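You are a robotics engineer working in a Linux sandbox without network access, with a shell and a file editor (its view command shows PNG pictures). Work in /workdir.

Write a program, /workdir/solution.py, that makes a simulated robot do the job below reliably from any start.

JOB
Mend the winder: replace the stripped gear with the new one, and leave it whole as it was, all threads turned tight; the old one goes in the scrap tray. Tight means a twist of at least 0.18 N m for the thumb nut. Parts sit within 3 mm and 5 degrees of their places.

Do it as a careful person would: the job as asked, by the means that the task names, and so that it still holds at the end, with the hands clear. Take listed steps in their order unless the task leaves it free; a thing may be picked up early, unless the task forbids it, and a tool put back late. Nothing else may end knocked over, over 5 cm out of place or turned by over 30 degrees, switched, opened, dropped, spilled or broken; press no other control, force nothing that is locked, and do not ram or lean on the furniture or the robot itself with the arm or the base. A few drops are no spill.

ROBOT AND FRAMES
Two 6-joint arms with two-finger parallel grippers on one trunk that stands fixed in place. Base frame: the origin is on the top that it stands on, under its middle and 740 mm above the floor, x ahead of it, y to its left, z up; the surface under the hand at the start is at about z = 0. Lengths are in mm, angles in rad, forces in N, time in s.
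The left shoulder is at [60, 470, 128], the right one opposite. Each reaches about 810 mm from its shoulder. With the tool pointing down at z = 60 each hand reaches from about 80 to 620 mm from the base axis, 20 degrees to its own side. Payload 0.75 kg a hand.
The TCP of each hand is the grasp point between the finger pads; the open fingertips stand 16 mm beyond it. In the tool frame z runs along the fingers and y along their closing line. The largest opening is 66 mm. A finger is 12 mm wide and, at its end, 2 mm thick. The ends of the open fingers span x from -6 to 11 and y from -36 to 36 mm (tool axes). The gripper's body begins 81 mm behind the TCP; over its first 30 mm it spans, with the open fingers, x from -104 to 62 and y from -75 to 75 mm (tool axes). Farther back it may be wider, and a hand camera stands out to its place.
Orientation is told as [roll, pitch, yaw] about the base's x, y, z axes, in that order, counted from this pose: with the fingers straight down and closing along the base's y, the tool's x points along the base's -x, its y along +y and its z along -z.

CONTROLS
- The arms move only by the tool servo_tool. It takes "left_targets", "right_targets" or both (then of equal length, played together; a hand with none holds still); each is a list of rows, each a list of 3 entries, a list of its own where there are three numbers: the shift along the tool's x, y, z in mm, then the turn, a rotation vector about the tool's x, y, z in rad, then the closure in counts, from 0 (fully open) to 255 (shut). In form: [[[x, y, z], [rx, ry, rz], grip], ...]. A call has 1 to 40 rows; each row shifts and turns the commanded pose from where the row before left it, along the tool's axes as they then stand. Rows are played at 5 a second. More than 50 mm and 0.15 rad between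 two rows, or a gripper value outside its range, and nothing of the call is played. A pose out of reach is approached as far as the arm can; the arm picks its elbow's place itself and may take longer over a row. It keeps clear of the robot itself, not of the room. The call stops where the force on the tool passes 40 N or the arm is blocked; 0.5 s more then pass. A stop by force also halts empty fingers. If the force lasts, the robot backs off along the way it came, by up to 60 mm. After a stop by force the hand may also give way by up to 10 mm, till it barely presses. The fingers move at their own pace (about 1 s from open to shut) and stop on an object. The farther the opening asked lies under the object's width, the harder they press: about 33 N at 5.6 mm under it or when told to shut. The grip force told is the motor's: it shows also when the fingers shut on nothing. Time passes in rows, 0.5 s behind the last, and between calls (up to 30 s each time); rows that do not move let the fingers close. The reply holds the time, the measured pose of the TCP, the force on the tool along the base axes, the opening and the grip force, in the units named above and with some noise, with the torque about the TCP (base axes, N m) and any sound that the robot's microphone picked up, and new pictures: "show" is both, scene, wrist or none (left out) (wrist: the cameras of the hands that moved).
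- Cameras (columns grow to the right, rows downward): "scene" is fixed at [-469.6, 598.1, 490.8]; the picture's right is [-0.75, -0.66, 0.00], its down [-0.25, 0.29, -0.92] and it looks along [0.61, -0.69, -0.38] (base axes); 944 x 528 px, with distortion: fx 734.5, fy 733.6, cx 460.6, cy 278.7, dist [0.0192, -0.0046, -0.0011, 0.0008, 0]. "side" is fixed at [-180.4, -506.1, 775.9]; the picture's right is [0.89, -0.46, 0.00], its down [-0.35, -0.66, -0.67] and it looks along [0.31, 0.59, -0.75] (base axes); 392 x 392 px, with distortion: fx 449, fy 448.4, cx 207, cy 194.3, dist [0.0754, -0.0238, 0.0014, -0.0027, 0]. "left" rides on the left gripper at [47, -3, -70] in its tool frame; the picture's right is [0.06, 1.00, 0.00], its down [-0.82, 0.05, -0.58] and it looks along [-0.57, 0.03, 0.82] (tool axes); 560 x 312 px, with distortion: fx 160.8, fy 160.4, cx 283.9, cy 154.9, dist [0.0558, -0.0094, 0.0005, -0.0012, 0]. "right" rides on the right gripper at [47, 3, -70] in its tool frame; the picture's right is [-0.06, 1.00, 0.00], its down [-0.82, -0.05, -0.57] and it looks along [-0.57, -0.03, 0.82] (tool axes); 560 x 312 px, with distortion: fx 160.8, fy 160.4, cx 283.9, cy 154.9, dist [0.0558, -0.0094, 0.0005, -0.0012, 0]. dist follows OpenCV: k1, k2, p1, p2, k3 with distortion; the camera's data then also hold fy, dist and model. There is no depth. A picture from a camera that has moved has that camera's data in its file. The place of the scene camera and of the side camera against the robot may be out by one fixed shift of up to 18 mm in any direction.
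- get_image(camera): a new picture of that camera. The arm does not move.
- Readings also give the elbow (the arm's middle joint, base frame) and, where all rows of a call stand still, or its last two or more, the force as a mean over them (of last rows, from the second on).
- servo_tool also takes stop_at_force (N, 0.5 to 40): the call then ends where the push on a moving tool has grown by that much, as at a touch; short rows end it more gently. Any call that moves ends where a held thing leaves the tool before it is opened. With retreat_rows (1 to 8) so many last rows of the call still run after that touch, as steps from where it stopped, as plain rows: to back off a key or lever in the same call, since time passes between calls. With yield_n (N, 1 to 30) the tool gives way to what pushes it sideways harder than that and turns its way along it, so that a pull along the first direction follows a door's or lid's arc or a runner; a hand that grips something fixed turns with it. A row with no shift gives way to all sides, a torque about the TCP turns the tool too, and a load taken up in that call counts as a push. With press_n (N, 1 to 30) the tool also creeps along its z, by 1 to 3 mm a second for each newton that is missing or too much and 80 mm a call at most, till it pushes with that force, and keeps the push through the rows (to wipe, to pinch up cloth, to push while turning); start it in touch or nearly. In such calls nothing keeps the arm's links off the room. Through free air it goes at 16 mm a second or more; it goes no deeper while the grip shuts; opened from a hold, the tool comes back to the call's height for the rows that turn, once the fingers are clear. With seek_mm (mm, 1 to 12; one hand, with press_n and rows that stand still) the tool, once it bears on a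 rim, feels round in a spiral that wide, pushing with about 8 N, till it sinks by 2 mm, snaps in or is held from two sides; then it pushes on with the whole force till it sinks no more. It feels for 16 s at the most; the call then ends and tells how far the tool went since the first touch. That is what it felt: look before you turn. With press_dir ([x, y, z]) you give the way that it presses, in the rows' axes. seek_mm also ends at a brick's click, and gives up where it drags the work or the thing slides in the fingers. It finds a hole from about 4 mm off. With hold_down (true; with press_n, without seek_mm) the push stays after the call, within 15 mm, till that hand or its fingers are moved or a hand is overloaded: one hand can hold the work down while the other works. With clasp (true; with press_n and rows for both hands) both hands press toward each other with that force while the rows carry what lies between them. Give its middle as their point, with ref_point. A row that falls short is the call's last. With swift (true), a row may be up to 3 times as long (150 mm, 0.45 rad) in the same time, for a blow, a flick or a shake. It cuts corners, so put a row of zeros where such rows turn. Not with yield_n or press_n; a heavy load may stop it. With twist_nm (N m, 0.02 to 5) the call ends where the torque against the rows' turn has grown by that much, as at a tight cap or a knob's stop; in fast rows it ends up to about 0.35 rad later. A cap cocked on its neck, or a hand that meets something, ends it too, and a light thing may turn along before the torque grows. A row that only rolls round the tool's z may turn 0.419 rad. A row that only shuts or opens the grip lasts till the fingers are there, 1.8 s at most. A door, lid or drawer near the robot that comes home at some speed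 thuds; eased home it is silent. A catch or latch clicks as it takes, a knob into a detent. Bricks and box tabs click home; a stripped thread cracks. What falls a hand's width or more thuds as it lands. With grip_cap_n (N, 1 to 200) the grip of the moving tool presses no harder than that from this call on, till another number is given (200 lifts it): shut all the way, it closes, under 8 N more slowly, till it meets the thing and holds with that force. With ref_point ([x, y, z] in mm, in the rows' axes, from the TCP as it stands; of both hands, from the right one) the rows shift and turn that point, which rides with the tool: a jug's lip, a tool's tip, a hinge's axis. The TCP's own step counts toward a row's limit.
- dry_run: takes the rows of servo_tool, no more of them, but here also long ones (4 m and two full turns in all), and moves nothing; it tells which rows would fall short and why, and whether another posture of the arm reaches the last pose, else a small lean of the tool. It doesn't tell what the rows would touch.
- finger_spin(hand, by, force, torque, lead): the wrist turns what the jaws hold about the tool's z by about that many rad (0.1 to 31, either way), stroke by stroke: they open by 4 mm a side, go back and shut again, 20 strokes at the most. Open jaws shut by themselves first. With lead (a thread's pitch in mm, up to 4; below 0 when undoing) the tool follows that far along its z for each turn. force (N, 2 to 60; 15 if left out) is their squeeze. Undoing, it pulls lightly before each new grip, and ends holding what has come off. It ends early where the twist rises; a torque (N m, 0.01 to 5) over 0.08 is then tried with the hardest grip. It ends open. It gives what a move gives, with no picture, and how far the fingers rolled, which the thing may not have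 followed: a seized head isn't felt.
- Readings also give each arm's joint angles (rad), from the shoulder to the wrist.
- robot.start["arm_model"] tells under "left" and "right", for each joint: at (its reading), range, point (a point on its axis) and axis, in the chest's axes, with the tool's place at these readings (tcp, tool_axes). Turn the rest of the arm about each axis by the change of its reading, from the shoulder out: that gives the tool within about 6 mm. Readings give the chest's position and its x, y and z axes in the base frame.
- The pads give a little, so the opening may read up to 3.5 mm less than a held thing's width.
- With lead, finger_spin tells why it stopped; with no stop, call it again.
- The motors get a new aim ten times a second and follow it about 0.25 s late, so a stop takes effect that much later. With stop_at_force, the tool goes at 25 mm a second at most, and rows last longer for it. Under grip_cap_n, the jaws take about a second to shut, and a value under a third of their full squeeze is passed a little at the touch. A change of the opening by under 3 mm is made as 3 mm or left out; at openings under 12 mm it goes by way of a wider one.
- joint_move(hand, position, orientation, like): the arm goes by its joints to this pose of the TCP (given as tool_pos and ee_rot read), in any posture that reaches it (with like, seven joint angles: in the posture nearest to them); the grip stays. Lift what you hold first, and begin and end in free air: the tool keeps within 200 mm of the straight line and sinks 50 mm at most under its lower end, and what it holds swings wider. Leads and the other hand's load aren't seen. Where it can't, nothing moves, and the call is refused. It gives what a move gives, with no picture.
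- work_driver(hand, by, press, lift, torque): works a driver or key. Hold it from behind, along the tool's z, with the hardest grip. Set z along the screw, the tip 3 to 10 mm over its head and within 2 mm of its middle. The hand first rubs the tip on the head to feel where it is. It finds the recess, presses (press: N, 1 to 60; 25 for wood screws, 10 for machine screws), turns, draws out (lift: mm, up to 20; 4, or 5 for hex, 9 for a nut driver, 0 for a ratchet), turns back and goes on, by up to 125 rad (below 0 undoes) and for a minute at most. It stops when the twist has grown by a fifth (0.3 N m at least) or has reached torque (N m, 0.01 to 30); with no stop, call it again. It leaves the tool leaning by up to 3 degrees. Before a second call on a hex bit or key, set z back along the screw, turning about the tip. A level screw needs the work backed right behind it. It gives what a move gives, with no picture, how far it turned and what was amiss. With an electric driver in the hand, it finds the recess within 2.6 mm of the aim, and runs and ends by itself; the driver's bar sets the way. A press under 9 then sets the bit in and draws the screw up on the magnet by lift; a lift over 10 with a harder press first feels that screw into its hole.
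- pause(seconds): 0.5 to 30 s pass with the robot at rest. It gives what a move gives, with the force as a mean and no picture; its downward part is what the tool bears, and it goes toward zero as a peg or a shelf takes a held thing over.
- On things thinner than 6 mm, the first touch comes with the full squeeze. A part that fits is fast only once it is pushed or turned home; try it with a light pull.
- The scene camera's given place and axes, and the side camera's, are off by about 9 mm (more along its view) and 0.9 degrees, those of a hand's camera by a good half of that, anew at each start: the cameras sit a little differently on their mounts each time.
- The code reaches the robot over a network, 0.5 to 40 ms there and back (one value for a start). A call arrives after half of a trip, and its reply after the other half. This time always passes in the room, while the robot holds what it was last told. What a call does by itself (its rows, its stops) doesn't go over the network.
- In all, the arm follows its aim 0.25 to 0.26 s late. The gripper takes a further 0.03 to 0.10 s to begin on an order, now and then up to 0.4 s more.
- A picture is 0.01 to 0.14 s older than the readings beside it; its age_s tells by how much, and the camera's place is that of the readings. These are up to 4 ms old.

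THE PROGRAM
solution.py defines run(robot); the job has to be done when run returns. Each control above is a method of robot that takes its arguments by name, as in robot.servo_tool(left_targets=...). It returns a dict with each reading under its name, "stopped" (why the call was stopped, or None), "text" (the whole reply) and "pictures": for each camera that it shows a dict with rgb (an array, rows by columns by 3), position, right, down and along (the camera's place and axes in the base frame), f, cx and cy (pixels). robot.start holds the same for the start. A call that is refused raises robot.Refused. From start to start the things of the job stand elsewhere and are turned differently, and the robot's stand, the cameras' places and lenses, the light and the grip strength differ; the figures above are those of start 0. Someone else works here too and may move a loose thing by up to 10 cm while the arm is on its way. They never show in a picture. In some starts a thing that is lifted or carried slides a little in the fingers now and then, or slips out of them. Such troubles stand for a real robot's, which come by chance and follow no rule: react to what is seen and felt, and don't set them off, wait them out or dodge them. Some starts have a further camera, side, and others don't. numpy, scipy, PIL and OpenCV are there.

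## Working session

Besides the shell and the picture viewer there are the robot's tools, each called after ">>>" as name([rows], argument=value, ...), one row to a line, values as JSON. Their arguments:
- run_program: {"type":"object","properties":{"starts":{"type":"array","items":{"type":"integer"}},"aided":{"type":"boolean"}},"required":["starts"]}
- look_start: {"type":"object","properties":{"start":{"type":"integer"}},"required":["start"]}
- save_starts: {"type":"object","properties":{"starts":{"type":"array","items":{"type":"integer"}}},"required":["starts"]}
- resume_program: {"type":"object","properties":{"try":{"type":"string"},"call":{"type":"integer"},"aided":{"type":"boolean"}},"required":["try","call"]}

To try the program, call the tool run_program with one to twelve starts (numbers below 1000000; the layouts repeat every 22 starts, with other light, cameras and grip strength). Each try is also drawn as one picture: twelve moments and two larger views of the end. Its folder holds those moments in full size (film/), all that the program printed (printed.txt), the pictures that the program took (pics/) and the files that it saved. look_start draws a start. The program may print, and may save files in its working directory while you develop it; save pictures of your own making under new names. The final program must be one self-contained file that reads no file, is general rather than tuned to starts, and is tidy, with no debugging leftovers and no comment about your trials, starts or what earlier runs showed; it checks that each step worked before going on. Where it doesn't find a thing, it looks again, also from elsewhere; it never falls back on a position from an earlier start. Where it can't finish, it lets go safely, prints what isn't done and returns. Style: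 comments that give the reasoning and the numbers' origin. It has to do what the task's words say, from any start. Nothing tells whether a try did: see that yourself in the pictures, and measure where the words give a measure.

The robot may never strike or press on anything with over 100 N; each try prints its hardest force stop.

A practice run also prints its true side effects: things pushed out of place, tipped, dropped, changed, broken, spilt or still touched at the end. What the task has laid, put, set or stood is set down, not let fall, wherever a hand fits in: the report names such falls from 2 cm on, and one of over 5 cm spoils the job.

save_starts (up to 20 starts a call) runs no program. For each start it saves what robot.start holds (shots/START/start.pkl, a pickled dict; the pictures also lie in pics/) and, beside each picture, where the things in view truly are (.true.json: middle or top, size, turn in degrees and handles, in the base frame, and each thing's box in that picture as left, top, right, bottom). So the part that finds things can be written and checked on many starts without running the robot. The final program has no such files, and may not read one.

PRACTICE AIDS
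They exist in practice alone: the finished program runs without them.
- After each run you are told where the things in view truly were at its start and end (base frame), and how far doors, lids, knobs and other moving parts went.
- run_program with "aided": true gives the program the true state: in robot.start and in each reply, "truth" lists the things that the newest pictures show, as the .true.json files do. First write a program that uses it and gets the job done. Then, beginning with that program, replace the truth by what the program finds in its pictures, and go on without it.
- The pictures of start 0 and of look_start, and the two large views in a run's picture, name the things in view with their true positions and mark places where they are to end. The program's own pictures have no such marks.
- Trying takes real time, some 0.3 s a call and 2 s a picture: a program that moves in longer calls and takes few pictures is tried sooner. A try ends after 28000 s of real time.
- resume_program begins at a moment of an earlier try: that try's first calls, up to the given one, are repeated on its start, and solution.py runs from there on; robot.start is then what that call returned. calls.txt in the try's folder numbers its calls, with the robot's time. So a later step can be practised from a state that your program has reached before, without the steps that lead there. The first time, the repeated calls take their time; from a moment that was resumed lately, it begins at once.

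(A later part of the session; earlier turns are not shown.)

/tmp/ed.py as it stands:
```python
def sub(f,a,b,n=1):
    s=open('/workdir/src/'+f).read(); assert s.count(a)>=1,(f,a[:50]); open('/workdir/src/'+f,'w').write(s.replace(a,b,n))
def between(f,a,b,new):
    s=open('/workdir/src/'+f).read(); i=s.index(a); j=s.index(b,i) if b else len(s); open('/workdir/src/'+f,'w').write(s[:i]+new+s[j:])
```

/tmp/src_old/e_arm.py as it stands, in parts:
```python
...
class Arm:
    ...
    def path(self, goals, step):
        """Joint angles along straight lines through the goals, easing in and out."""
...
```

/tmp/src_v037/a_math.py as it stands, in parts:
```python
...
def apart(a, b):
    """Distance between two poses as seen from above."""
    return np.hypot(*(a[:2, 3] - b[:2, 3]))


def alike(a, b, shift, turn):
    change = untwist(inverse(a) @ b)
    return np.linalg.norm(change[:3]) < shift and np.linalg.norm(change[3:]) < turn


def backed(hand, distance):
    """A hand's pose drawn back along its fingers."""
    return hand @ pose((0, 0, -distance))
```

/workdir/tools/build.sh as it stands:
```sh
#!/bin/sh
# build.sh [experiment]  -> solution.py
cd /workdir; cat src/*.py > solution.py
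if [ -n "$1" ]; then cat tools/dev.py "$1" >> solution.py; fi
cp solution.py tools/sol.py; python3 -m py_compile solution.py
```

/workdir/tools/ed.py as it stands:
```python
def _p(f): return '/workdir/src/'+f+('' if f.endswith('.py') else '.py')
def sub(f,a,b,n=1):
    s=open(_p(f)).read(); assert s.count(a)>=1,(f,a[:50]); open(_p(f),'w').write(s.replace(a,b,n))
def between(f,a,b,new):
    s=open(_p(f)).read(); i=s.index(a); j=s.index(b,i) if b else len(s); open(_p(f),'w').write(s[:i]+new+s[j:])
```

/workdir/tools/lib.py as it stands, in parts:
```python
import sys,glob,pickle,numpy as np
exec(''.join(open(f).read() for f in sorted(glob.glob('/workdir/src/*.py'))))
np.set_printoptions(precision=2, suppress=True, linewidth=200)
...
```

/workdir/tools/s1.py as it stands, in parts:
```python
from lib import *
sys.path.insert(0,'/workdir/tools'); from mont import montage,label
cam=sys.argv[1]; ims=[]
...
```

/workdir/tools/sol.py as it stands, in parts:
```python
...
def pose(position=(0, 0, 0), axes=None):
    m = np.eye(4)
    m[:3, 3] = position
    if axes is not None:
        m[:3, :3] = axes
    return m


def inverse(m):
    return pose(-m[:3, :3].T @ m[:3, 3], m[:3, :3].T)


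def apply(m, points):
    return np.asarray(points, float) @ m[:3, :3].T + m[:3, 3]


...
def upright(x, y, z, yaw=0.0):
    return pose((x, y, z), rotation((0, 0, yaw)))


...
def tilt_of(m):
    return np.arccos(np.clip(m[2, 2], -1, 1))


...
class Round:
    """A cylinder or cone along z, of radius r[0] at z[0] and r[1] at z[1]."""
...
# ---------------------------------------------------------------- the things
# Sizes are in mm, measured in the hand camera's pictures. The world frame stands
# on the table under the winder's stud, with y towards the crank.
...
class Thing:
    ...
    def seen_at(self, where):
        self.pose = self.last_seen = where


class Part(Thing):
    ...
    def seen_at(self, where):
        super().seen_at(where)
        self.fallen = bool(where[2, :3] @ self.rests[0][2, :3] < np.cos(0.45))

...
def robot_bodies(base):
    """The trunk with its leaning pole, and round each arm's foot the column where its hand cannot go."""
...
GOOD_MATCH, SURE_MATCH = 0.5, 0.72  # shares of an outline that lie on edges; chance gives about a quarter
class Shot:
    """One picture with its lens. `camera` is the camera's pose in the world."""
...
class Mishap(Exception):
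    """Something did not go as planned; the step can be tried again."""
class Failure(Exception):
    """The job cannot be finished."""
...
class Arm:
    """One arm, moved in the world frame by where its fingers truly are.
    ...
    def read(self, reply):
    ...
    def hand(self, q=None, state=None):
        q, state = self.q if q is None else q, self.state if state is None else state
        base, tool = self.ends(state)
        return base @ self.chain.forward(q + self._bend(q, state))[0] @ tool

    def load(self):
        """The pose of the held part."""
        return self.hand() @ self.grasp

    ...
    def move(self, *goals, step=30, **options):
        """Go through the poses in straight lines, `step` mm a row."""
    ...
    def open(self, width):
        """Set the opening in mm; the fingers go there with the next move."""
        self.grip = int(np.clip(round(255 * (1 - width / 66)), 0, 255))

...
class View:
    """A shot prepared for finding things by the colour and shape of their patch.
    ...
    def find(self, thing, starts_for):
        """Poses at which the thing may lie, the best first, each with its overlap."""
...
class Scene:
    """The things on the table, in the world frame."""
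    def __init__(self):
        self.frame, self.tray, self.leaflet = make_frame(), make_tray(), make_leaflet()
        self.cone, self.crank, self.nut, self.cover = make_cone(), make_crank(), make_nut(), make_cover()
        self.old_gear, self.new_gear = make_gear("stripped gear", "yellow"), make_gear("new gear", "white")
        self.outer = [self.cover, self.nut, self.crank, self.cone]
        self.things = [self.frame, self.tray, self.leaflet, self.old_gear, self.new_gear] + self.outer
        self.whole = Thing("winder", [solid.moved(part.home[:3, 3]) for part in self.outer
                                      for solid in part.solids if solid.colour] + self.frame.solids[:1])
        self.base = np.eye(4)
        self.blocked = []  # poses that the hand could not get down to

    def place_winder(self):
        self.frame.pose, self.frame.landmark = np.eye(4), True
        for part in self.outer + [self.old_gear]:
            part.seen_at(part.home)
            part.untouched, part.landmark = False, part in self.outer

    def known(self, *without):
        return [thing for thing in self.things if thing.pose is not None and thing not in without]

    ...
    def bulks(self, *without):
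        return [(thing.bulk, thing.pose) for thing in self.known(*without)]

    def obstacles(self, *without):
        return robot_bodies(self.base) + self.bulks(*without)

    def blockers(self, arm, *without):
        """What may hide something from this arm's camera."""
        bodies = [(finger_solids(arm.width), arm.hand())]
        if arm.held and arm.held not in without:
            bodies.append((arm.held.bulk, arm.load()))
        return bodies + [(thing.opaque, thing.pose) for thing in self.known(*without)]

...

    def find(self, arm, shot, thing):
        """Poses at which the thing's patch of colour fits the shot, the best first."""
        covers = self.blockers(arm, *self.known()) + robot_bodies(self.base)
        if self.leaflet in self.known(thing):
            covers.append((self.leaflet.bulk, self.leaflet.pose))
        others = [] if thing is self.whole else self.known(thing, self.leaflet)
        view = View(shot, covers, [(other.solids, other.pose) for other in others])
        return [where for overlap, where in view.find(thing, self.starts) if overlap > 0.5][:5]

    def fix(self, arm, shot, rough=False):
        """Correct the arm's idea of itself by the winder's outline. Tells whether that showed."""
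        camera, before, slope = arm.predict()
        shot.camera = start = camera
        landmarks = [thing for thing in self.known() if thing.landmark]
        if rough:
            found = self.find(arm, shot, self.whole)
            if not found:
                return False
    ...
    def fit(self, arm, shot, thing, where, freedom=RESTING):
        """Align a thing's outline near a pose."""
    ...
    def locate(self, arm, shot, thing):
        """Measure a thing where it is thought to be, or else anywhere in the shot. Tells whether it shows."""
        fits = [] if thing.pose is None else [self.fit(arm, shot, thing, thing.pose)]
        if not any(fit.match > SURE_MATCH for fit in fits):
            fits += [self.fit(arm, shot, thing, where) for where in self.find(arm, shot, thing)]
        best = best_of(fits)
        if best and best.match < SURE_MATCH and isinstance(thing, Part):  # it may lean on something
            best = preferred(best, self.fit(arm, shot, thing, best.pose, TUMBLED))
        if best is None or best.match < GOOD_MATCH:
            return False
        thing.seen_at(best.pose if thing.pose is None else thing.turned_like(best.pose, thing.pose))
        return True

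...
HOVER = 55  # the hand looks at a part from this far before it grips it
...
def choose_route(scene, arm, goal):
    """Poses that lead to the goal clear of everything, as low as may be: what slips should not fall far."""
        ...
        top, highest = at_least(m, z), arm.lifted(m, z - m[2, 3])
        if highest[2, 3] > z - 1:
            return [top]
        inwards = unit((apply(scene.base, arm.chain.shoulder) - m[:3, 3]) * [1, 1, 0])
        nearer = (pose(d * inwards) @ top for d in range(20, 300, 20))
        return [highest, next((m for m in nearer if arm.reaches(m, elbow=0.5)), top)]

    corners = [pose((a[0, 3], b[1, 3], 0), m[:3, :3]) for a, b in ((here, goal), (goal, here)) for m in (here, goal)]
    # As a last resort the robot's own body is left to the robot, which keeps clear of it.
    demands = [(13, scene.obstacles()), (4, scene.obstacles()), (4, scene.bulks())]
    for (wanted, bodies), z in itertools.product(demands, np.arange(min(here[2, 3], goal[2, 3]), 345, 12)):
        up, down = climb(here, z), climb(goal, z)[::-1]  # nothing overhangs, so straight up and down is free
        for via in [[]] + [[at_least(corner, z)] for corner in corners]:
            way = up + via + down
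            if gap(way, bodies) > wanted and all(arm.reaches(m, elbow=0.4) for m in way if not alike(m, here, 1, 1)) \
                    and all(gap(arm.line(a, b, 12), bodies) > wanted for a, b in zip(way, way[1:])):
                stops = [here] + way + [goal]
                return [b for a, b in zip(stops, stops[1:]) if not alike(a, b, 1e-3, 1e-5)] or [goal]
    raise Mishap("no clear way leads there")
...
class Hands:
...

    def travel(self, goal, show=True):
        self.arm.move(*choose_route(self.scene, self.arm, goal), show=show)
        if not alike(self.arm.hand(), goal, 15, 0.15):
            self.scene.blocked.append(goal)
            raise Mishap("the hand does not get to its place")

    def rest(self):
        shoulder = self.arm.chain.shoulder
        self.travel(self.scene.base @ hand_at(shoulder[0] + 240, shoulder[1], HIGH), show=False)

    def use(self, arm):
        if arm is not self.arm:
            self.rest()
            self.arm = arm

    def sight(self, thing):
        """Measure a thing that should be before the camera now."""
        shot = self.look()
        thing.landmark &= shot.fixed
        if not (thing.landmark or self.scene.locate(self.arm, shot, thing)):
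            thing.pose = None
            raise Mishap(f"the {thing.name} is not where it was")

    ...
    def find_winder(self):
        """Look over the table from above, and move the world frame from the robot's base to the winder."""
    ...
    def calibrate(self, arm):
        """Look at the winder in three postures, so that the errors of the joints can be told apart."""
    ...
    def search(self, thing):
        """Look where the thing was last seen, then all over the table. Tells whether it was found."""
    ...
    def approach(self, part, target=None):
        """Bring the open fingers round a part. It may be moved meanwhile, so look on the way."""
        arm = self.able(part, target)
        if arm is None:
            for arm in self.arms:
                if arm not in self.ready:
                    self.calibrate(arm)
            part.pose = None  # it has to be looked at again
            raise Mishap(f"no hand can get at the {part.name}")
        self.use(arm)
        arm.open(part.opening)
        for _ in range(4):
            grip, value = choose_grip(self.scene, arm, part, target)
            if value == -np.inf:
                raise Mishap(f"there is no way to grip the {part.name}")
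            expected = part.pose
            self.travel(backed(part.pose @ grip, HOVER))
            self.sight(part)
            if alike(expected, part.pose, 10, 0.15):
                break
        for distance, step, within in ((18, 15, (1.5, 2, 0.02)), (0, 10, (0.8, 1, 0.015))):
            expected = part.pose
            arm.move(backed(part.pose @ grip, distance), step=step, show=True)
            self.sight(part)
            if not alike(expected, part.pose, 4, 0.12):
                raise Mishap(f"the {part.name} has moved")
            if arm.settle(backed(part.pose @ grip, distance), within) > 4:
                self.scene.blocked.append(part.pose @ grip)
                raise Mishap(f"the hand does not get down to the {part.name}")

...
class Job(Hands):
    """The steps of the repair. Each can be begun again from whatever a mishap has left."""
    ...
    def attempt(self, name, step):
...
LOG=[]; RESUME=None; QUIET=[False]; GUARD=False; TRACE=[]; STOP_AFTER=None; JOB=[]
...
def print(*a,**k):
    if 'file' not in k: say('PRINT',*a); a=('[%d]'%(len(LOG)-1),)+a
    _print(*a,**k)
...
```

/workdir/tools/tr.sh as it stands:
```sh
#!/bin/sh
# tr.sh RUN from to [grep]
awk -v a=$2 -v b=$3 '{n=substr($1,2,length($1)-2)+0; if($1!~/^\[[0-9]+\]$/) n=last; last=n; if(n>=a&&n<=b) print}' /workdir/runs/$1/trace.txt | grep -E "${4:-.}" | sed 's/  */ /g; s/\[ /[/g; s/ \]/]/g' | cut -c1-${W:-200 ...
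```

```bash
cd /workdir; cat > /tmp/t_decoy.py <<'E'
import sys,json,pickle,cv2,numpy as np
sys.path.insert(0,'/workdir/tools')
exec(''.join(open(f).read() for f in sorted(__import__('glob').glob('/workdir/src/*.py'))))
np.set_printoptions(precision=1,suppress=True)
L=pickle.load(open('/workdir/runs/038_start110/log.pkl','rb'))
st=dict(L[0]['out']); st['pictures']={c:dict(p,rgb=cv2.imdecode(p['rgb'],1)) for c,p in st['pictures'].items()}
class R: start=st
arm=Arm(R,'right')
for n in (321,323,324,326,330,336,342,351):
    f='/workdir/runs/037_start110/pics/%d_right'%n
    j=json.load(open(f+'.json')); j['rgb']=cv2.imread(f+'.png')[...,::-1]
    for name in ('cone','new_gear'):
        sc=Scene(); sc.base=inverse(upright(135,0,0,0)); sc.place_winder()
        shot=Shot(j); shot.camera=sc.base@shot.told
        arm.hand=lambda *a,**k: shot.camera@inverse(arm.mount); arm.width=51.5
        t=getattr(sc,name); t.pose=None; t.landmark=False; t.untouched=name!='cone'
        c=sc.find(arm,shot,t)
        fits=[sc.fit(arm,shot,t,w) for w in c]
        print(n,name,[('%.2f/%d'%(x.match,x.count),apply(inverse(sc.base),x.pose[:3,3]).round().tolist(),round(np.degrees(tilt_of(x.pose)))) for x in fits], sc.locate(arm,shot,t))
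E
python3 /tmp/t_decoy.py; grep -n "def robot_bodies" -A14 src/*.py; W=170 tools/tr.sh 038_start110 118 140 "track|find|PRINT|spot|move"
```

```text
321 cone [('0.77/56', [-89.0, -88.0, 30.0], 100), ('0.77/56', [-89.0, -88.0, 30.0], 100), ('0.78/56', [-89.0, -87.0, 30.0], 101), ('0.22/138', [-11.0, -108.0, 29.0], 102), ('0.63/45', [469.0, -486.0, 13.0], 52)] True
321 new_gear [('0.13/130', [-29.0, -104.0, 0.0], 0), ('0.38/156', [631.0, -539.0, -0.0], 0)] True
323 cone [('0.62/61', [-87.0, -84.0, 29.0], 102), ('0.69/61', [-87.0, -84.0, 29.0], 102), ('0.26/143', [-9.0, -106.0, 29.0], 101), ('0.31/143', [-11.0, -111.0, 30.0], 101), ('0.47/128', [529.0, -506.0, 13.0], 53)] True
323 new_gear [('0.20/147', [-27.0, -96.0, -0.0], 0)] False
324 cone [('0.41/137', [479.0, -467.0, 16.0], 52), ('0.39/130', [480.0, -467.0, 16.0], 52), ('0.28/146', [464.0, -538.0, 15.0], 53), ('0.28/160', [465.0, -530.0, 15.0], 52)] False
324 new_gear [] False
326 cone [('0.37/134', [467.0, -464.0, 14.0], 53), ('0.35/166', [462.0, -469.0, 14.0], 53)] False
326 new_gear [] False
330 cone [] False
330 new_gear [('0.15/33', [344.0, -689.0, 0.0], 0)] True
336 cone [] False
336 new_gear [] False
342 cone [] False
342 new_gear [] False
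351 cone [('0.11/83', [302.0, -664.0, 14.0], 53)] False
351 new_gear [('0.12/103', [322.0, -681.0, -0.0], 0)] False
src/c_parts.py:191:def robot_bodies(base):
src/c_parts.py-192-    """The trunk with its leaning pole, and round each arm's foot the column where its hand cannot go."""
src/c_parts.py-193-    feet = [Round(55, (0, 50)), Round(45, (50, 120))]
src/c_parts.py-194-    for y in (-470, 470):
src/c_parts.py-195-        feet += [Round(105, (0, 20), at=(60, y)), Round(95, (20, 450), at=(60, y))]
src/c_parts.py-196-    pole = pose((0, 0, 100), rotation((0, -0.38, 0)))
src/c_parts.py-197-    return [(feet, base), ([Round(25, (0, 500))], base @ pole)]
src/c_parts.py-198-
src/c_parts.py-199-
src/c_parts.py-200-def finger_solids(width):
src/c_parts.py-201-    """The fingers and their knuckles in the tool frame, at this opening."""
src/c_parts.py-202-    solids = []
src/c_parts.py-203-    for s in (-1, 1):
src/c_parts.py-204-        inner, far = ([0, -s, -0.1], -width / 2 - 1.6), ([-1, 0, 0.363], 6.7)
src/c_parts.py-205-        finger = [inner, far, ([0, s, 0.44], width / 2 + 8.9), ([1, 0, 0.197], 12.2), ([0, 0, 1], 16)]
[120] move 1 miss [-1. -0.4 -0.1] hand [-6.3 288.9 88.1] yaw -0.51 w 37.9 F [2.1 -1.8 -10.1] Tz -0.06
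[120] fix l False 0.00/0 hand [-6.4 288.9 88.1] yaw -0.51 moved [-0. 0. -0.] 0.0deg
[120] track stripped gear True 0.84/168 [-7.3 289.4 4.2] yaw -90.0 tilt 0.4 | TRUE [-8. 290. 15.] yaw -90 tilt 0 z [4.0, 26.0]
[121] fix l False 0.00/0 hand [-6.4 288.9 88.1] yaw -0.51 moved [-0. 0. -0.] 0.0deg
[121] track scrap tray True 0.96/71 [-5.6 290.5 -0.4] yaw 0.0 tilt 0.4 | TRUE [-5. 290. 11.] yaw 0 tilt 0 z [0.0, 22.0]
[122] move 1 miss [-2.6 1.8 -0.5] hand [163.6 468.7 319.5] yaw -0.01 w 37.9 F [-9.3 -0.6 -9.4] Tz 0.04
[123] move 1 miss [-0.4 -0.4 -1.] hand [230.8 -780.4 85.3] yaw -0.01 w 37.9 F [-9.2 11.3 -1.5] Tz 0.00
[123] fix r False 0.00/0 hand [230.7 -780.4 85.3] yaw -0.02 moved [-0.1 0. -0.] 0.0deg
[123] find new gear [('0.54', [267.0, -745.0, 0.0], 0), ('0.32', [181.0, -608.0, 0.0], 0)]
[123] track new gear False 0.18/169 0.17/132 0.21/135 [264.7 -743. 2.3] yaw 1.3 tilt 7.6 | TRUE [-89. -242. 11.] yaw 170 tilt 0 z [0.0, 22.0]
[123] PRINT While fitting the new gear: the new gear is not where it was.
[125] move 1 miss [-0.2 -0.8 1.] hand [230.7 -781.3 139.4] yaw -0.02 w 37.9 F [-1.1 -0.1 -8.] Tz 0.00
[125] fix r False 0.00/0 hand [230.7 -781.3 139.4] yaw -0.02 moved [-0. 0. -0.] 0.0deg
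[126] move 1 miss [-0.3 0.6 1.5] hand [206.4 -759.5 171.5] yaw -0.01 w 37.9 F [11.7 -12. 3.3] Tz 0.01
[126] fix r False 0.00/0 hand [206.4 -759.5 171.5] yaw -0.01 moved [-0. 0. -0.] 0.0deg
[126] find new gear [('0.31', [169.0, -1070.0, 0.0], 0)]
[126] track new gear False None | TRUE [-89. -242. 11.] yaw 170 tilt 0 z [0.0, 22.0]
[127] move 1 miss [-0.5 -0.1 2.] hand [215.2 -773.4 172.] yaw 1.19 w 37.9 F [-11. 11.4 -5.8] Tz -0.03
[127] fix r False 0.00/0 hand [215.2 -773.4 172.] yaw 1.19 moved [-0. -0. -0.] 0.0deg
[127] find new gear [('0.28', [345.0, -456.0, 0.0], 0)]
[127] track new gear False None | TRUE [-89. -242. 11.] yaw 170 tilt 0 z [0.0, 22.0]
[128] move 1 miss [-0.7 -0.2 0.3] hand [215.2 -747.1 170.3] yaw -1.21 w 37.9 F [12.6 -11.6 4.3] Tz 0.03
[128] fix r False 0.00/0 hand [215.2 -747.1 170.3] yaw -1.21 moved [-0. 0. -0.] 0.0deg
[128] find new gear [('0.59', [339.0, -916.0, 0.0], 0), ('0.57', [280.0, -1460.0, 0.0], 0), ('0.55', [538.0, -698.0, 0.0], 0), ('0.47', [365.0, -748.0, 0.0], 0)]
[128] track new gear True 0.24/155 0.33/156 0.06/96 0.53/126 [271.3 -1461.5 7.6] yaw -1.3 tilt 18.7 | TRUE [-89. -242. 11.] yaw 170 tilt 0 z [0.0, 22.0]
[128] PRINT While fitting the new gear: no hand can get at the new gear.
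[130] move 1 miss [0.2 -0.1 1.2] hand [215.7 -747. 181.2] yaw -1.21 w 37.9 F [-0.4 -0.3 -8.2] Tz 0.05
[130] fix r False 0.00/0 hand [215.7 -747. 181.2] yaw -1.21 moved [-0. 0. -0.] 0.0deg
[131] move 1 miss [-1.5 -0.5 -0.7] hand [-62.6 -1.6 279.3] yaw -0.01 w 37.9 F [-0.3 -24.1 -14.2] Tz 0.06
[131] fix r True 0.74/311 hand [-63.1 -1.8 279.6] yaw -0.01 moved [-0.5 -0.2 0.3] 0.2deg
[131] find new gear [('0.83', [-91.0, -245.0, 0.0], 0), ('0.37', [590.0, -185.0, 0.0], 0)]
[131] track new gear True 0.83/171 [-90.9 -242.5 0.3] yaw 8.7 tilt 0.7 | TRUE [-89. -242. 11.] yaw 170 tilt 0 z [0.0, 22.0]
[132] move 1 miss [0.3 -1. -0.] hand [-88.9 -242.7 83.8] yaw -0.10 w 37.9 F [0.3 12.1 0.9] Tz 0.02
[132] fix r True 0.98/45 hand [-89.1 -242.9 83.1] yaw -0.10 moved [-0.2 -0.2 -0.7] 0.2deg
[132] track new gear True 0.95/169 [-90.2 -242.4 0.1] yaw 8.2 tilt 0.4 | TRUE [-89. -242. 11.] yaw 170 tilt 0 z [0.0, 22.0]
[133] move 1 miss [-1. -0.3 -0.2] hand [-89.4 -242.7 46.4] yaw -0.12 w 37.9 F [-0.9 1.1 7.3] Tz 0.01
[133] fix r False 0.00/0 hand [-89.4 -242.7 46.5] yaw -0.12 moved [0. 0. 0.] 0.0deg
[133] track new gear True 0.82/153 [-90. -242.1 0.3] yaw 8.2 tilt 0.1 | TRUE [-89. -242. 11.] yaw 170 tilt 0 z [0.0, 22.0]
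[135] move 1 miss [-0.7 0. 0.2] hand [-88.6 -242.3 29.] yaw -0.12 w 37.9 F [-0.9 3. 6.6] Tz -0.05
[135] fix r False 0.00/0 hand [-88.6 -242.2 29.] yaw -0.12 moved [0. 0. 0.] 0.0deg
[135] track new gear True 0.83/140 [-88.9 -241.8 -0.6] yaw 8.1 tilt 0.1 | TRUE [-89. -242. 11.] yaw 170 tilt 0 z [0.0, 22.0]
[139] move 1 miss [-0.6 0.4 0.8] hand [-87.3 -241.5 44.7] yaw -0.13 w 20.8 F [0.5 0.1 -10.] Tz 0.07 load [-89.4 -241.4 16.2]
[139] fix r False 0.00/0 hand [-87.3 -241.5 44.7] yaw -0.13 moved [0. 0. 0.] 0.0deg
[140] move 2 miss [-0.3 -0.4 0.1] hand [-0.5 2.1 114.3] yaw 1.62 w 20.8 F [-2.8 -18.2 -4.9] Tz -0.03 load [-0.3 -0.5 86.1]
[140] fix r True 0.83/133 hand [-1.5 2.2 114.] yaw 1.62 moved [-1. 0. -0.2] 0.1deg
```

```bash
cd /workdir; cat > /tmp/t_stats.py <<'E'
import re,glob,numpy as np,ast
rows=[]
for f in sorted(glob.glob('/workdir/runs/0[23]*/trace.txt')):
    if int(f.split('/')[-2][:3])<20: continue
    ls=open(f).read().split('\n'); hand=None
    for i,l in enumerate(ls):
        m=re.search(r'\] fix . \w+ \S+ hand \[(.*?)\]',l)
        if m: hand=np.array(m.group(1).split(),float)
        m=re.match(r'\[(\d+)\]   find (.*?) (\[.*)',l)
        if m and i+1<len(ls) and ' track ' in ls[i+1] and ' True ' in ls[i+1]:
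            t=ls[i+1]; name=m.group(2); c=ast.literal_eval(m.group(3))
            p=re.search(r'True ((?:\S+/\d+ )*)\[(.*?)\] yaw (\S+) tilt (\S+)',t); pos=np.array(p.group(2).split(),float)
            fits=[(float(a.split('/')[0]),int(a.split('/')[1])) for a in p.group(1).split()]
            best=max(fits,key=lambda x:(x[0]-.4)*x[1])
            tr=re.search(r'TRUE \[(.*?)\]',t); err=np.linalg.norm(np.array(tr.group(1).split(),float)[:2]-pos[:2]) if tr else np.nan
            cand=min(c,key=lambda x:np.linalg.norm(np.array(x[1][:2])-pos[:2])) if c else None
            ov=float(cand[0]) if cand and np.linalg.norm(np.array(cand[1][:2])-pos[:2])<25 else np.nan
            rows.append((name,f.split('/')[-2],int(m.group(1)),np.linalg.norm(pos[:2]-hand[:2])/(hand[2]+70),np.linalg.norm(pos[:2]-hand[:2]),ov,best[0],best[1],err,float(p.group(4))))
for name in sorted({r[0] for r in rows}):
    R=[r for r in rows if r[0]==name]; A=np.array([r[3:] for r in R])
    print(name,len(R),'ratio pct',np.nanpercentile(A[:,0],[5,50,90,100]).round(2),'overlap',np.nanpercentile(A[:,2],[0,5,50]).round(2) if np.isfinite(A[:,2]).any() else '','match',np.percentile(A[:,3],[0,5,50]).round(2))
    if name=='leaflet': continue
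    for r in R:
        lim={'new gear':15,'stripped gear':15,'thumb nut':15,'scrap tray':20}.get(name,60)
        if not r[8]<lim or r[3]>1.1 or r[5]<0.62: print('    ',r[1],r[2],'ratio %.2f d %.0f ov %.2f match %.2f/%d err %.0f tilt %.0f'%r[3:])
E
python3 /tmp/t_stats.py | cut -c1-130 | head -120
```

```text
cover 17 ratio pct [0.02 0.06 0.48 0.5 ] overlap [0.72 0.77 0.94] match [0.7  0.71 0.9 ]
crank 6 ratio pct [0.01 0.08 0.33 0.5 ] overlap [0.67 0.67 0.74] match [0.57 0.58 0.82]
leaflet 102 ratio pct [0.32 0.71 1.   1.43] overlap [0.47 0.5  0.55] match [0.73 0.77 0.82]
new gear 124 ratio pct [0.18 0.52 0.87 3.03] overlap [0.52 0.66 0.81] match [0.53 0.73 0.88]
     021_start3 12 ratio 0.12 d 18 ov 0.73 match 0.89/168 err 16 tilt 0
     021_start4 7 ratio 1.17 d 316 ov 0.76 match 0.73/159 err 12 tilt 0
     022_start4 7 ratio 1.15 d 310 ov 0.81 match 0.84/158 err 2 tilt 1
     023_start0 4 ratio 0.66 d 260 ov 0.61 match 0.62/116 err 612 tilt 85
     028_start60 4 ratio 0.78 d 304 ov 0.54 match 0.77/172 err 1 tilt 1
     038_start110 7 ratio 3.03 d 815 ov 0.52 match 0.53/157 err 604 tilt 15
     038_start110 128 ratio 2.98 d 717 ov 0.57 match 0.53/126 err 1272 tilt 19
scrap tray 106 ratio pct [0.42 0.78 1.02 1.06] overlap [0.67 0.81 0.93] match [0.67 0.73 0.86]
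     021_start11 4 ratio 0.93 d 363 ov 0.96 match 0.75/150 err nan tilt 2
     021_start12 4 ratio 1.04 d 400 ov 0.92 match 0.86/174 err nan tilt 1
     021_start4 4 ratio 1.06 d 410 ov 0.95 match 0.87/174 err nan tilt 1
     021_start6 4 ratio 0.91 d 355 ov 0.88 match 0.75/174 err nan tilt 2
     021_start8 4 ratio 0.96 d 371 ov 0.90 match 0.89/94 err nan tilt 2
     022_start15 4 ratio 0.93 d 361 ov 0.94 match 0.81/151 err nan tilt 3
     022_start17 4 ratio 0.89 d 345 ov 0.94 match 0.83/174 err nan tilt 1
     022_start19 4 ratio 0.94 d 363 ov 0.92 match 0.87/116 err nan tilt 3
     022_start20 4 ratio 1.03 d 398 ov 0.91 match 0.88/174 err nan tilt 1
     022_start28 4 ratio 0.91 d 356 ov 0.93 match 0.80/174 err nan tilt 2
     022_start4 4 ratio 1.06 d 410 ov 0.95 match 0.87/174 err nan tilt 1
     024_start15 4 ratio 0.92 d 358 ov 0.93 match 0.80/149 err nan tilt 3
     024_start19 4 ratio 0.93 d 363 ov 0.93 match 0.84/118 err nan tilt 3
     024_start28 4 ratio 0.91 d 356 ov 0.89 match 0.83/174 err nan tilt 1
     025_start48 4 ratio 1.06 d 411 ov 0.97 match 0.88/174 err nan tilt 1
     025_start50 4 ratio 0.91 d 356 ov 0.91 match 0.89/174 err nan tilt 1
     025_start51 4 ratio 1.05 d 412 ov 0.94 match 0.85/100 err nan tilt 2
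     025_start52 4 ratio 0.95 d 371 ov 0.95 match 0.88/127 err nan tilt 2
     028_start50 4 ratio 0.91 d 356 ov 0.91 match 0.91/174 err nan tilt 1
     028_start55 4 ratio 0.93 d 364 ov 0.92 match 0.72/174 err nan tilt 2
     028_start56 4 ratio 1.03 d 403 ov 0.95 match 0.89/174 err nan tilt 1
     028_start59 4 ratio 0.92 d 359 ov 0.90 match 0.79/127 err nan tilt 2
     028_start61 4 ratio 0.87 d 341 ov 0.89 match 0.75/174 err nan tilt 2
     028_start63 4 ratio 0.94 d 365 ov 0.81 match 0.72/141 err nan tilt 2
     029_start64 4 ratio 1.02 d 397 ov 0.95 match 0.89/140 err nan tilt 2
     029_start70 4 ratio 1.05 d 410 ov 0.95 match 0.72/174 err nan tilt 2
     029_start72 4 ratio 0.91 d 356 ov 0.93 match 0.89/174 err nan tilt 1
     029_start74 4 ratio 0.95 d 371 ov 0.95 match 0.89/133 err nan tilt 2
     031_start77 4 ratio 0.93 d 362 ov 0.82 match 0.86/110 err nan tilt 2
     031_start78 4 ratio 1.04 d 404 ov 0.93 match 0.85/174 err nan tilt 1
     031_start81 4 ratio 0.92 d 360 ov 0.96 match 0.79/104 err nan tilt 2
     031_start83 4 ratio 0.88 d 342 ov 0.96 match 0.92/157 err nan tilt 2
     031_start85 4 ratio 0.95 d 366 ov 0.88 match 0.81/128 err nan tilt 2
     031_start86 4 ratio 1.01 d 394 ov 0.94 match 0.92/138 err nan tilt 2
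     036_start92 4 ratio 1.05 d 410 ov 0.95 match 0.86/174 err nan tilt 1
     036_start94 4 ratio 0.91 d 355 ov 0.90 match 0.90/174 err nan tilt 1
     036_start96 4 ratio 0.94 d 369 ov 0.93 match 0.87/106 err nan tilt 2
stripped gear 37 ratio pct [0.01 0.03 0.06 0.12] overlap [0.56 0.78 0.86] match [0.5  0.54 0.72]
     020_start0 129 ratio 0.03 d 5 ov 0.56 match 0.69/47 err 1 tilt 0
     021_start12 120 ratio 0.11 d 17 ov 0.86 match 0.58/48 err 15 tilt 0
     022_start19 143 ratio 0.01 d 2 ov 0.87 match 0.62/48 err 16 tilt 0
thumb nut 24 ratio pct [0.   0.02 0.39 0.47] overlap [0.59 0.75 0.96] match [0.57 0.61 0.79]
     022_start15 201 ratio 0.47 d 117 ov 0.94 match 0.98/56 err nan tilt 0
     031_start85 187 ratio 0.41 d 58 ov 0.59 match 0.59/77 err 12 tilt 90
yarn cone 82 ratio pct [0.01 0.01 0.02 0.25] overlap [0.77 0.91 0.94] match [0.54 0.63 0.7 ]
```

```bash
cd /workdir/tools; python3 - <<'E'
from ed import *
sub('g_scene','''        self.blocked = []  # poses that the hand could not get down to
''','''        self.blocked = []  # poses that the hand could not get down to
        self.bumps = []  # bodies that stand for whatever the hand has met on its way
''')
between('g_scene','''    def find(self, arm, shot, thing):''','''    def fix(self''','''    def find(self, arm, shot, thing):
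        """Poses at which the thing's patch of colour fits the shot, the best first.

        Seen more obliquely than about 50 degrees, a patch is so small that anything of its colour would fit.
        """
        covers = self.blockers(arm, *self.known()) + robot_bodies(self.base)
        if self.leaflet in self.known(thing):
            covers.append((self.leaflet.bulk, self.leaflet.pose))
        others = [] if thing is self.whole else self.known(thing, self.leaflet)
        view = View(shot, covers, [(other.solids, other.pose) for other in others])
        return [where for overlap, where in view.find(thing, self.starts)
                if overlap > 0.5 and apart(where, shot.camera) < 1.2 * shot.camera[2, 3] + thing.radius][:5]

''')
sub('g_scene','''        if best and best.match < SURE_MATCH and isinstance(thing, Part):  # it may lean on something''',
'''        if best and best.match < SURE_MATCH and not thing.untouched:  # it may lean on something''')
sub('h_plan','''    demands = [(13, scene.obstacles()), (4, scene.obstacles()), (4, scene.bulks())]''',
'''    everything = scene.obstacles() + scene.bumps
    demands = [(13, everything), (4, everything), (4, scene.bulks())]''')
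sub('h_plan','''    # As a last resort the robot's own body is left to the robot, which keeps clear of it.
    everything = scene.obstacles() + scene.bumps
''','''    everything = scene.obstacles() + scene.bumps
    # As a last resort the robot's own body is left to the robot, which keeps clear of it.
''')
between('i_job','''    def travel(self''','''    def rest(self''','''    def travel(self, goal, show=True):
        arm, scene = self.arm, self.scene
        unhindered = arm.move(*choose_route(scene, arm, goal), show=show, may_stop=True)
        if unhindered and alike(arm.hand(), goal, 15, 0.15):
            return
        scene.blocked.append(goal)
        if not unhindered:
            x, y, z = arm.hand()[:3, 3]
            scene.bumps.append(([Round(60, (0, z))], upright(x, y, 0)))  # the robot backs off by up to 60 mm
            if len(scene.bumps) > 3:
                raise Failure("the hand keeps meeting something that it does not see")
        raise Mishap("the hand does not get to its place")

''')
sub('i_job','''            self.travel(backed(part.pose @ grip, HOVER))
            self.sight(part)
''','''            try:
                self.travel(backed(part.pose @ grip, HOVER))
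            except Mishap:
                if not part.landmark:
                    part.pose = None  # something else may have been taken for it
                raise
            self.sight(part)
''')
E
cd ..; grep -n "def apart" -A4 src/a_math.py; grep -n "untouched" src/*.py; python3 /tmp/t_decoy.py; ls /tmp/e*.py; cat /tmp/e9.py 2>/dev/null | head -30
```

```text
89:def apart(a, b):
90-    """Distance between two poses as seen from above."""
91-    return np.hypot(*(a[:2, 3] - b[:2, 3]))
92-
93-
src/c_parts.py:30:        self.untouched = True  # then it stands upright on the bare table, even if someone has moved it
src/g_scene.py:29:            part.untouched, part.landmark = False, part in self.outer
src/g_scene.py:73:        handled, found = not thing.untouched, []
src/g_scene.py:149:        if best and best.match < SURE_MATCH and not thing.untouched:  # it may lean on something
src/i_job.py:185:        arm, part.untouched = self.arm, False
321 cone [('0.77/56', [-89.0, -88.0, 30.0], 100), ('0.77/56', [-89.0, -88.0, 30.0], 100), ('0.78/56', [-89.0, -87.0, 30.0], 101), ('0.22/138', [-11.0, -108.0, 29.0], 102)] True
321 new_gear [('0.13/130', [-29.0, -104.0, 0.0], 0)] False
323 cone [('0.62/61', [-87.0, -84.0, 29.0], 102), ('0.69/61', [-87.0, -84.0, 29.0], 102), ('0.26/143', [-9.0, -106.0, 29.0], 101), ('0.31/143', [-11.0, -111.0, 30.0], 101)] True
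323 new_gear [('0.20/147', [-27.0, -96.0, -0.0], 0)] False
324 cone [('0.41/137', [479.0, -467.0, 16.0], 52), ('0.39/130', [480.0, -467.0, 16.0], 52), ('0.28/146', [464.0, -538.0, 15.0], 53), ('0.28/160', [465.0, -530.0, 15.0], 52)] False
324 new_gear [] False
326 cone [('0.37/134', [467.0, -464.0, 14.0], 53), ('0.35/166', [462.0, -469.0, 14.0], 53)] False
326 new_gear [] False
330 cone [] False
330 new_gear [('0.15/33', [344.0, -689.0, 0.0], 0)] False
336 cone [] False
336 new_gear [] False
342 cone [] False
342 new_gear [] False
351 cone [('0.11/83', [302.0, -664.0, 14.0], 53)] False
351 new_gear [('0.12/103', [322.0, -681.0, -0.0], 0)] False
/tmp/e.py
/tmp/e0.py
/tmp/e1.py
/tmp/e2.py
/tmp/e3.py
/tmp/e4.py
/tmp/ed.py
/tmp/ed1.py
/tmp/exp.py
```

```bash
cd /workdir; cat > /tmp/e5.py <<'E'
def main(robot):
    old=pickle.load(open('/workdir/runs/038_start110/log.pkl','rb'))[0]['out']
    st=dict(robot.pause(seconds=0.5)); st['arm_model']=old['arm_model']
    for k in ('chest position','chest axes'): st.setdefault(k,old[k])
    st['pictures']={c:robot.get_image(camera=c)['pictures'][c] for c in('left','right')}
    robot.start=st; JOBT=old['truth']; LOG[0]['out']['truth']=JOBT
    job=Job(robot); sc=job.scene; pw=sc.place_winder
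    def place():
        pw(); sc.cone.landmark=False; sc.cone.seen_at(upright(-120,-110,0)); sc.old_gear.pose=None
    sc.place_winder=place
    job.find_winder()
    for a in job.arms: job.calibrate(a)
    sc.new_gear.pose=None
    job.attempt('cone',partial(job.push_on,sc.cone)); job.rest(); print('done')
E
tools/build.sh /tmp/e5.py
```

```text
(no output)
```

>>> resume_program(try="037_start110", call=281, aided=true)

```text
start 110: the program ran to its end; ended at 677 s after 69 calls; force stops 0; side effects: none; picture: runs/039_start110/film.png
truly, at the start (base frame, mm): drive gear middle [135.0, 60.0, 47.0], turned -90.0 degrees; cone gear middle [135.0, -45.0, 44.0], turned -90.0 degrees; new gear middle [46.0, -242.0, 11.0], turned 80.0 degrees; gear cover middle [135.0, 15.0, 37.0], turned -90.0 degrees; thumb nut middle [135.0, 0.0, 65.0], turned -90.0 degrees; crank middle [135.0, 81.0, 88.0], turned -90.0 degrees; yarn cone middle [135.0, -45.0, 99.0], turned -90.0 degrees; winder scrap top [130.0, 290.0, 4.0], turned -90.0 degrees; leaflet middle [391.0, 130.0, 133.0], turned -86.0 degrees; scrap tray middle [130.0, 290.0, 11.0], turned -90.0 degrees; yarn cake middle [500.0, -400.0, 30.0], turned 180.0 degrees
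truly, at the end (base frame, mm): drive gear middle [135.0, 60.0, 47.0], turned -92.0 degrees; cone gear middle [135.0, -45.0, 44.0], turned -86.0 degrees; new gear middle [135.0, 0.0, 29.0], turned 161.0 degrees; gear cover middle [135.0, 14.0, 37.0], turned -90.0 degrees; thumb nut middle [135.0, 0.0, 65.0], turned -59.0 degrees; crank middle [135.0, 81.0, 88.0], turned -90.0 degrees; yarn cone middle [135.0, -45.0, 99.0], turned -79.0 degrees; stripped gear middle [130.0, 290.0, 15.0], turned 179.0 degrees; winder scrap top [130.0, 290.0, 4.0], turned -90.0 degrees; yarn cake middle [465.0, -505.0, 30.0], turned 180.0 degrees; yarn cake middle [500.0, -400.0, 30.0], turned 180.0 degrees; yarn cake middle [500.0, -610.0, 30.0], turned 180.0 degrees; scrap tray middle [130.0, 290.0, 11.0], turned -90.0 degrees; leaflet middle [391.0, 130.0, 133.0], turned -86.0 degrees
[15] While cone: there is no way to grip the yarn cone.
[69] done
```

```bash
cd /workdir; W=190 tools/tr.sh 039_start110 12 69 "track|find|PRINT|spot|grasp|>|bear"
```

```text
[12] find winder [('0.72', [6.0, 12.0, 0.0], 0), ('0.72', [2.0, 11.0, 0.0], 0), ('0.59', [6.0, 34.0, 0.0], 0), ('0.58', [6.0, 37.0, 0.0], 0)]
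[12] find new gear []
[12] track new gear False None | TRUE [0. 0. 29.] yaw -109 tilt 0 z [18.0, 40.0]
[13] find new gear []
[13] track new gear False None | TRUE [0. 0. 29.] yaw -109 tilt 0 z [18.0, 40.0]
[14] find new gear [('0.51', [-226.0, -130.0, 0.0], 0), ('0.28', [355.0, -566.0, 0.0], 0)]
[14] track new gear False 0.34/169 [-225.1 -124.6 0.2] yaw -5.5 tilt 0.4 | TRUE [0. 0. 29.] yaw -109 tilt 0 z [18.0, 40.0]
[15] find yarn cone [('0.96', [-229.0, -103.0, 29.0], 101), ('0.96', [-229.0, -103.0, 29.0], 101), ('0.83', [-150.0, -119.0, 29.0], 101), ('0.83', [-152.0, -118.0, 29.0], 101)]
[15] track yarn cone True 0.05/185 0.92/89 0.91/89 0.28/151 0.22/150 [-229.5 -102.5 29.7] yaw -14.2 tilt 101.4 | TRUE [-191. -113. 22.] yaw -16 tilt 101 z [-16.0, 60.0]
[15] PRINT While cone: there is no way to grip the yarn cone.
[18] find yarn cone [('0.84', [-227.0, -101.0, 29.0], 101), ('0.84', [-227.0, -101.0, 29.0], 101), ('0.84', [-227.0, -101.0, 29.0], 101), ('0.79', [-139.0, -123.0, 14.0], 53)]
[18] track yarn cone True 0.66/187 0.69/187 0.69/187 0.69/187 0.36/162 0.35/171 0.74/187 [-227.2 -100.8 30.1] yaw -14.3 tilt 102.2 | TRUE [-191. -113. 22.] yaw -16 tilt 101 z [-16.0, 60.0]
[19] find yarn cone [('0.66', [-226.0, -99.0, 29.0], 101), ('0.66', [-227.0, -101.0, 29.0], 101), ('0.58', [-149.0, -121.0, 29.0], 101), ('0.58', [-149.0, -122.0, 29.0], 101)]
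[19] track yarn cone True 0.70/163 0.72/164 0.73/164 0.34/164 0.35/162 0.26/166 [-226.6 -101.1 30.2] yaw -14.2 tilt 102.2 | TRUE [-191. -113. 22.] yaw -16 tilt 101 z [-16.0, 60.0]
[20] track yarn cone True 0.77/161 [-226.1 -101. 31.1] yaw -14.3 tilt 103.1 | TRUE [-191. -113. 22.] yaw -16 tilt 101 z [-16.0, 60.0]
[25] grasp yarn cone 0.76 in hand [47.7 0.3 43.3] lean [-47.6 -0.3] w 31.0 load [-225.6 -99.7 45.6] yaw -14.1 tilt 102.9 | TRUE [-190. -111. 38.] yaw -16 tilt 101 z [0.0, 75.0]
[25] spot cover [-125.3 160. 0.] yaw -0.0 tilt 0.0
[25] spot yarn cone [0.3 -191.6 0.3] yaw -3.2 tilt 1.2
[26] grasp yarn cone 0.80 in hand [47.2 0.3 44.] lean [-46.8 -0.3] w 31.0 load [-1.9 -189.4 17.2] yaw -2.9 tilt 0.4 | TRUE [-3. -189. 58.] yaw 8 tilt 1 z [17.0, 99.0]
[34] find yarn cone [('0.96', [1.0, -192.0, 0.0], 0), ('0.68', [31.0, -189.0, 14.0], 53), ('0.68', [32.0, -189.0, 14.0], 53), ('0.68', [32.0, -197.0, 14.0], 53)]
[34] track yarn cone True 0.68/189 0.68/189 0.34/182 0.35/182 0.40/180 0.67/189 [0.8 -191.1 -0.1] yaw -2.8 tilt 0.2 | TRUE [1. -191. 41.] yaw 9 tilt 0 z [0.0, 81.0]
[35] track yarn cone True 0.75/185 [1.3 -191.2 0.2] yaw -2.8 tilt 0.2 | TRUE [1. -191. 41.] yaw 9 tilt 0 z [0.0, 81.0]
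[36] track yarn cone True 0.74/175 [1.3 -191.2 -0.] yaw -2.8 tilt 0.3 | TRUE [1. -191. 41.] yaw 9 tilt 0 z [0.0, 81.0]
[37] track yarn cone True 0.76/171 [1.3 -191.3 0.1] yaw -2.8 tilt 0.3 | TRUE [1. -191. 41.] yaw 9 tilt 0 z [0.0, 81.0]
[39] grasp yarn cone 0.78 in hand [2.1 0.6 69.4] lean [-0. -0.7] w 30.9 load [1. -191.8 17.] yaw -2.8 tilt 0.5 | TRUE [1. -192. 57.] yaw 9 tilt 1 z [16.0, 98.0]
[40] grasp yarn cone 0.83 in hand [2.1 0.6 69.3] lean [0. -0.7] w 30.9 load [0.8 -45.1 87.1] yaw -0.3 tilt 0.2 | TRUE [1. -45. 128.] yaw 11 tilt 0 z [87.0, 168.0]
[41] grasp yarn cone 0.80 in hand [2.1 0.6 69.3] lean [0. -0.7] w 30.9 load [-0.4 -44.5 73.8] yaw 0.0 tilt 0.2 | TRUE [0. -45. 114.] yaw 11 tilt 0 z [74.0, 155.0]
[53] track yarn cone True 0.79/183 [-0. -45.2 60.4] yaw -0.0 tilt 0.3 | TRUE [0. -45. 100.] yaw 11 tilt 0 z [59.0, 140.0]
[59] bear 8.0 hand [3.1 -41.9 157.1] yaw 0.53 w 0.0 F [-0.2 0.2 14.5] Tz -0.04
[60] bear 10.5 hand [3.3 -42.4 157.1] yaw 0.53 w 0.0 F [0.5 1.2 17.1] Tz -0.03
[61] bear 13.0 hand [3.3 -42.3 157.] yaw 0.53 w 0.0 F [-1.2 -6.5 14.6] Tz -0.01
[62] bear 15.5 hand [3.3 -42.4 157.] yaw 0.53 w 0.0 F [-1.4 -6.6 17.5] Tz -0.01
[63] bear 18.0 hand [3.3 -42.4 156.9] yaw 0.53 w 0.0 F [-0.6 -4.7 21.5] Tz -0.02
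[64] bear 20.5 hand [3.2 -42.3 156.9] yaw 0.53 w 0.0 F [0.6 1.7 26.2] Tz -0.01
[65] > heard: snap
[65] bear 23.0 hand [3.5 -42.6 156.3] yaw 0.52 w 0.0 F [1.5 3.3 29.8] Tz -0.03
[68] track yarn cone True 0.77/184 [-0.2 -45.1 60.] yaw -0.0 tilt 0.4 | TRUE [0. -45. 99.] yaw 11 tilt 0 z [58.0, 139.0]
[69] PRINT done
[69] cpu {'align': 9.0, 'find_mount': 1.1, '__init__': 1.1, 'sync': 0.0, 'choose_route': 3.0, 'move': 1.1, 'find': 3.3, 'fix': 2.7, 'align_thing': 7.7, 'fit': 7.6, 'locate': 11.7, 'choose_vi
```

View /workdir/runs/039_start110/film.png

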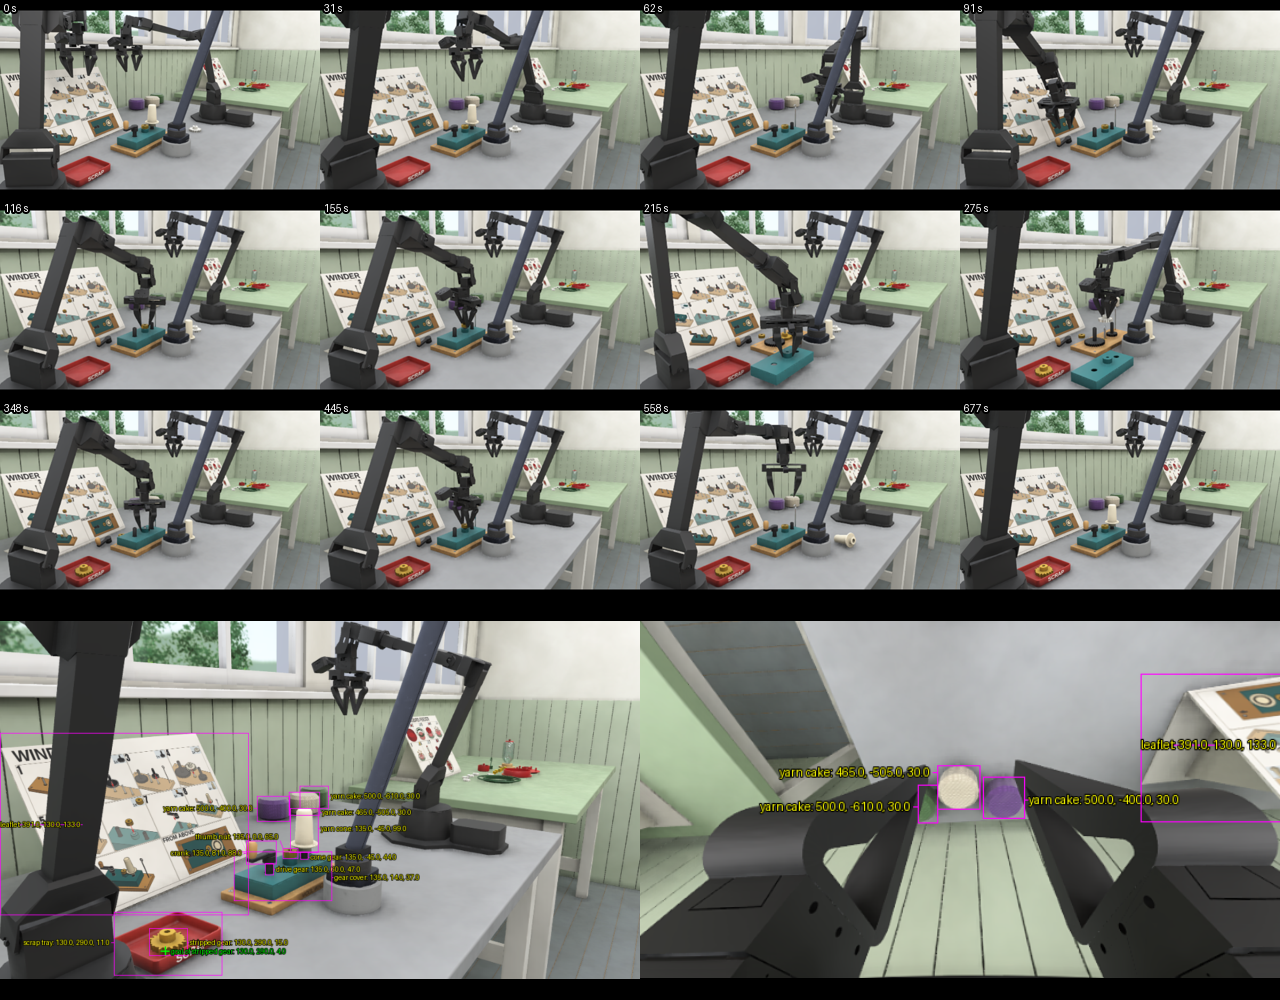

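```bash
cd /workdir; sed -e 's/sc.cone.seen_at(upright(-120,-110,0))/sc.cone.seen_at(upright(334,-490,0)@sc.cone.rests[1])/' /tmp/e5.py > /tmp/e6.py; tools/build.sh /tmp/e6.py
```

```text
(no output)
```

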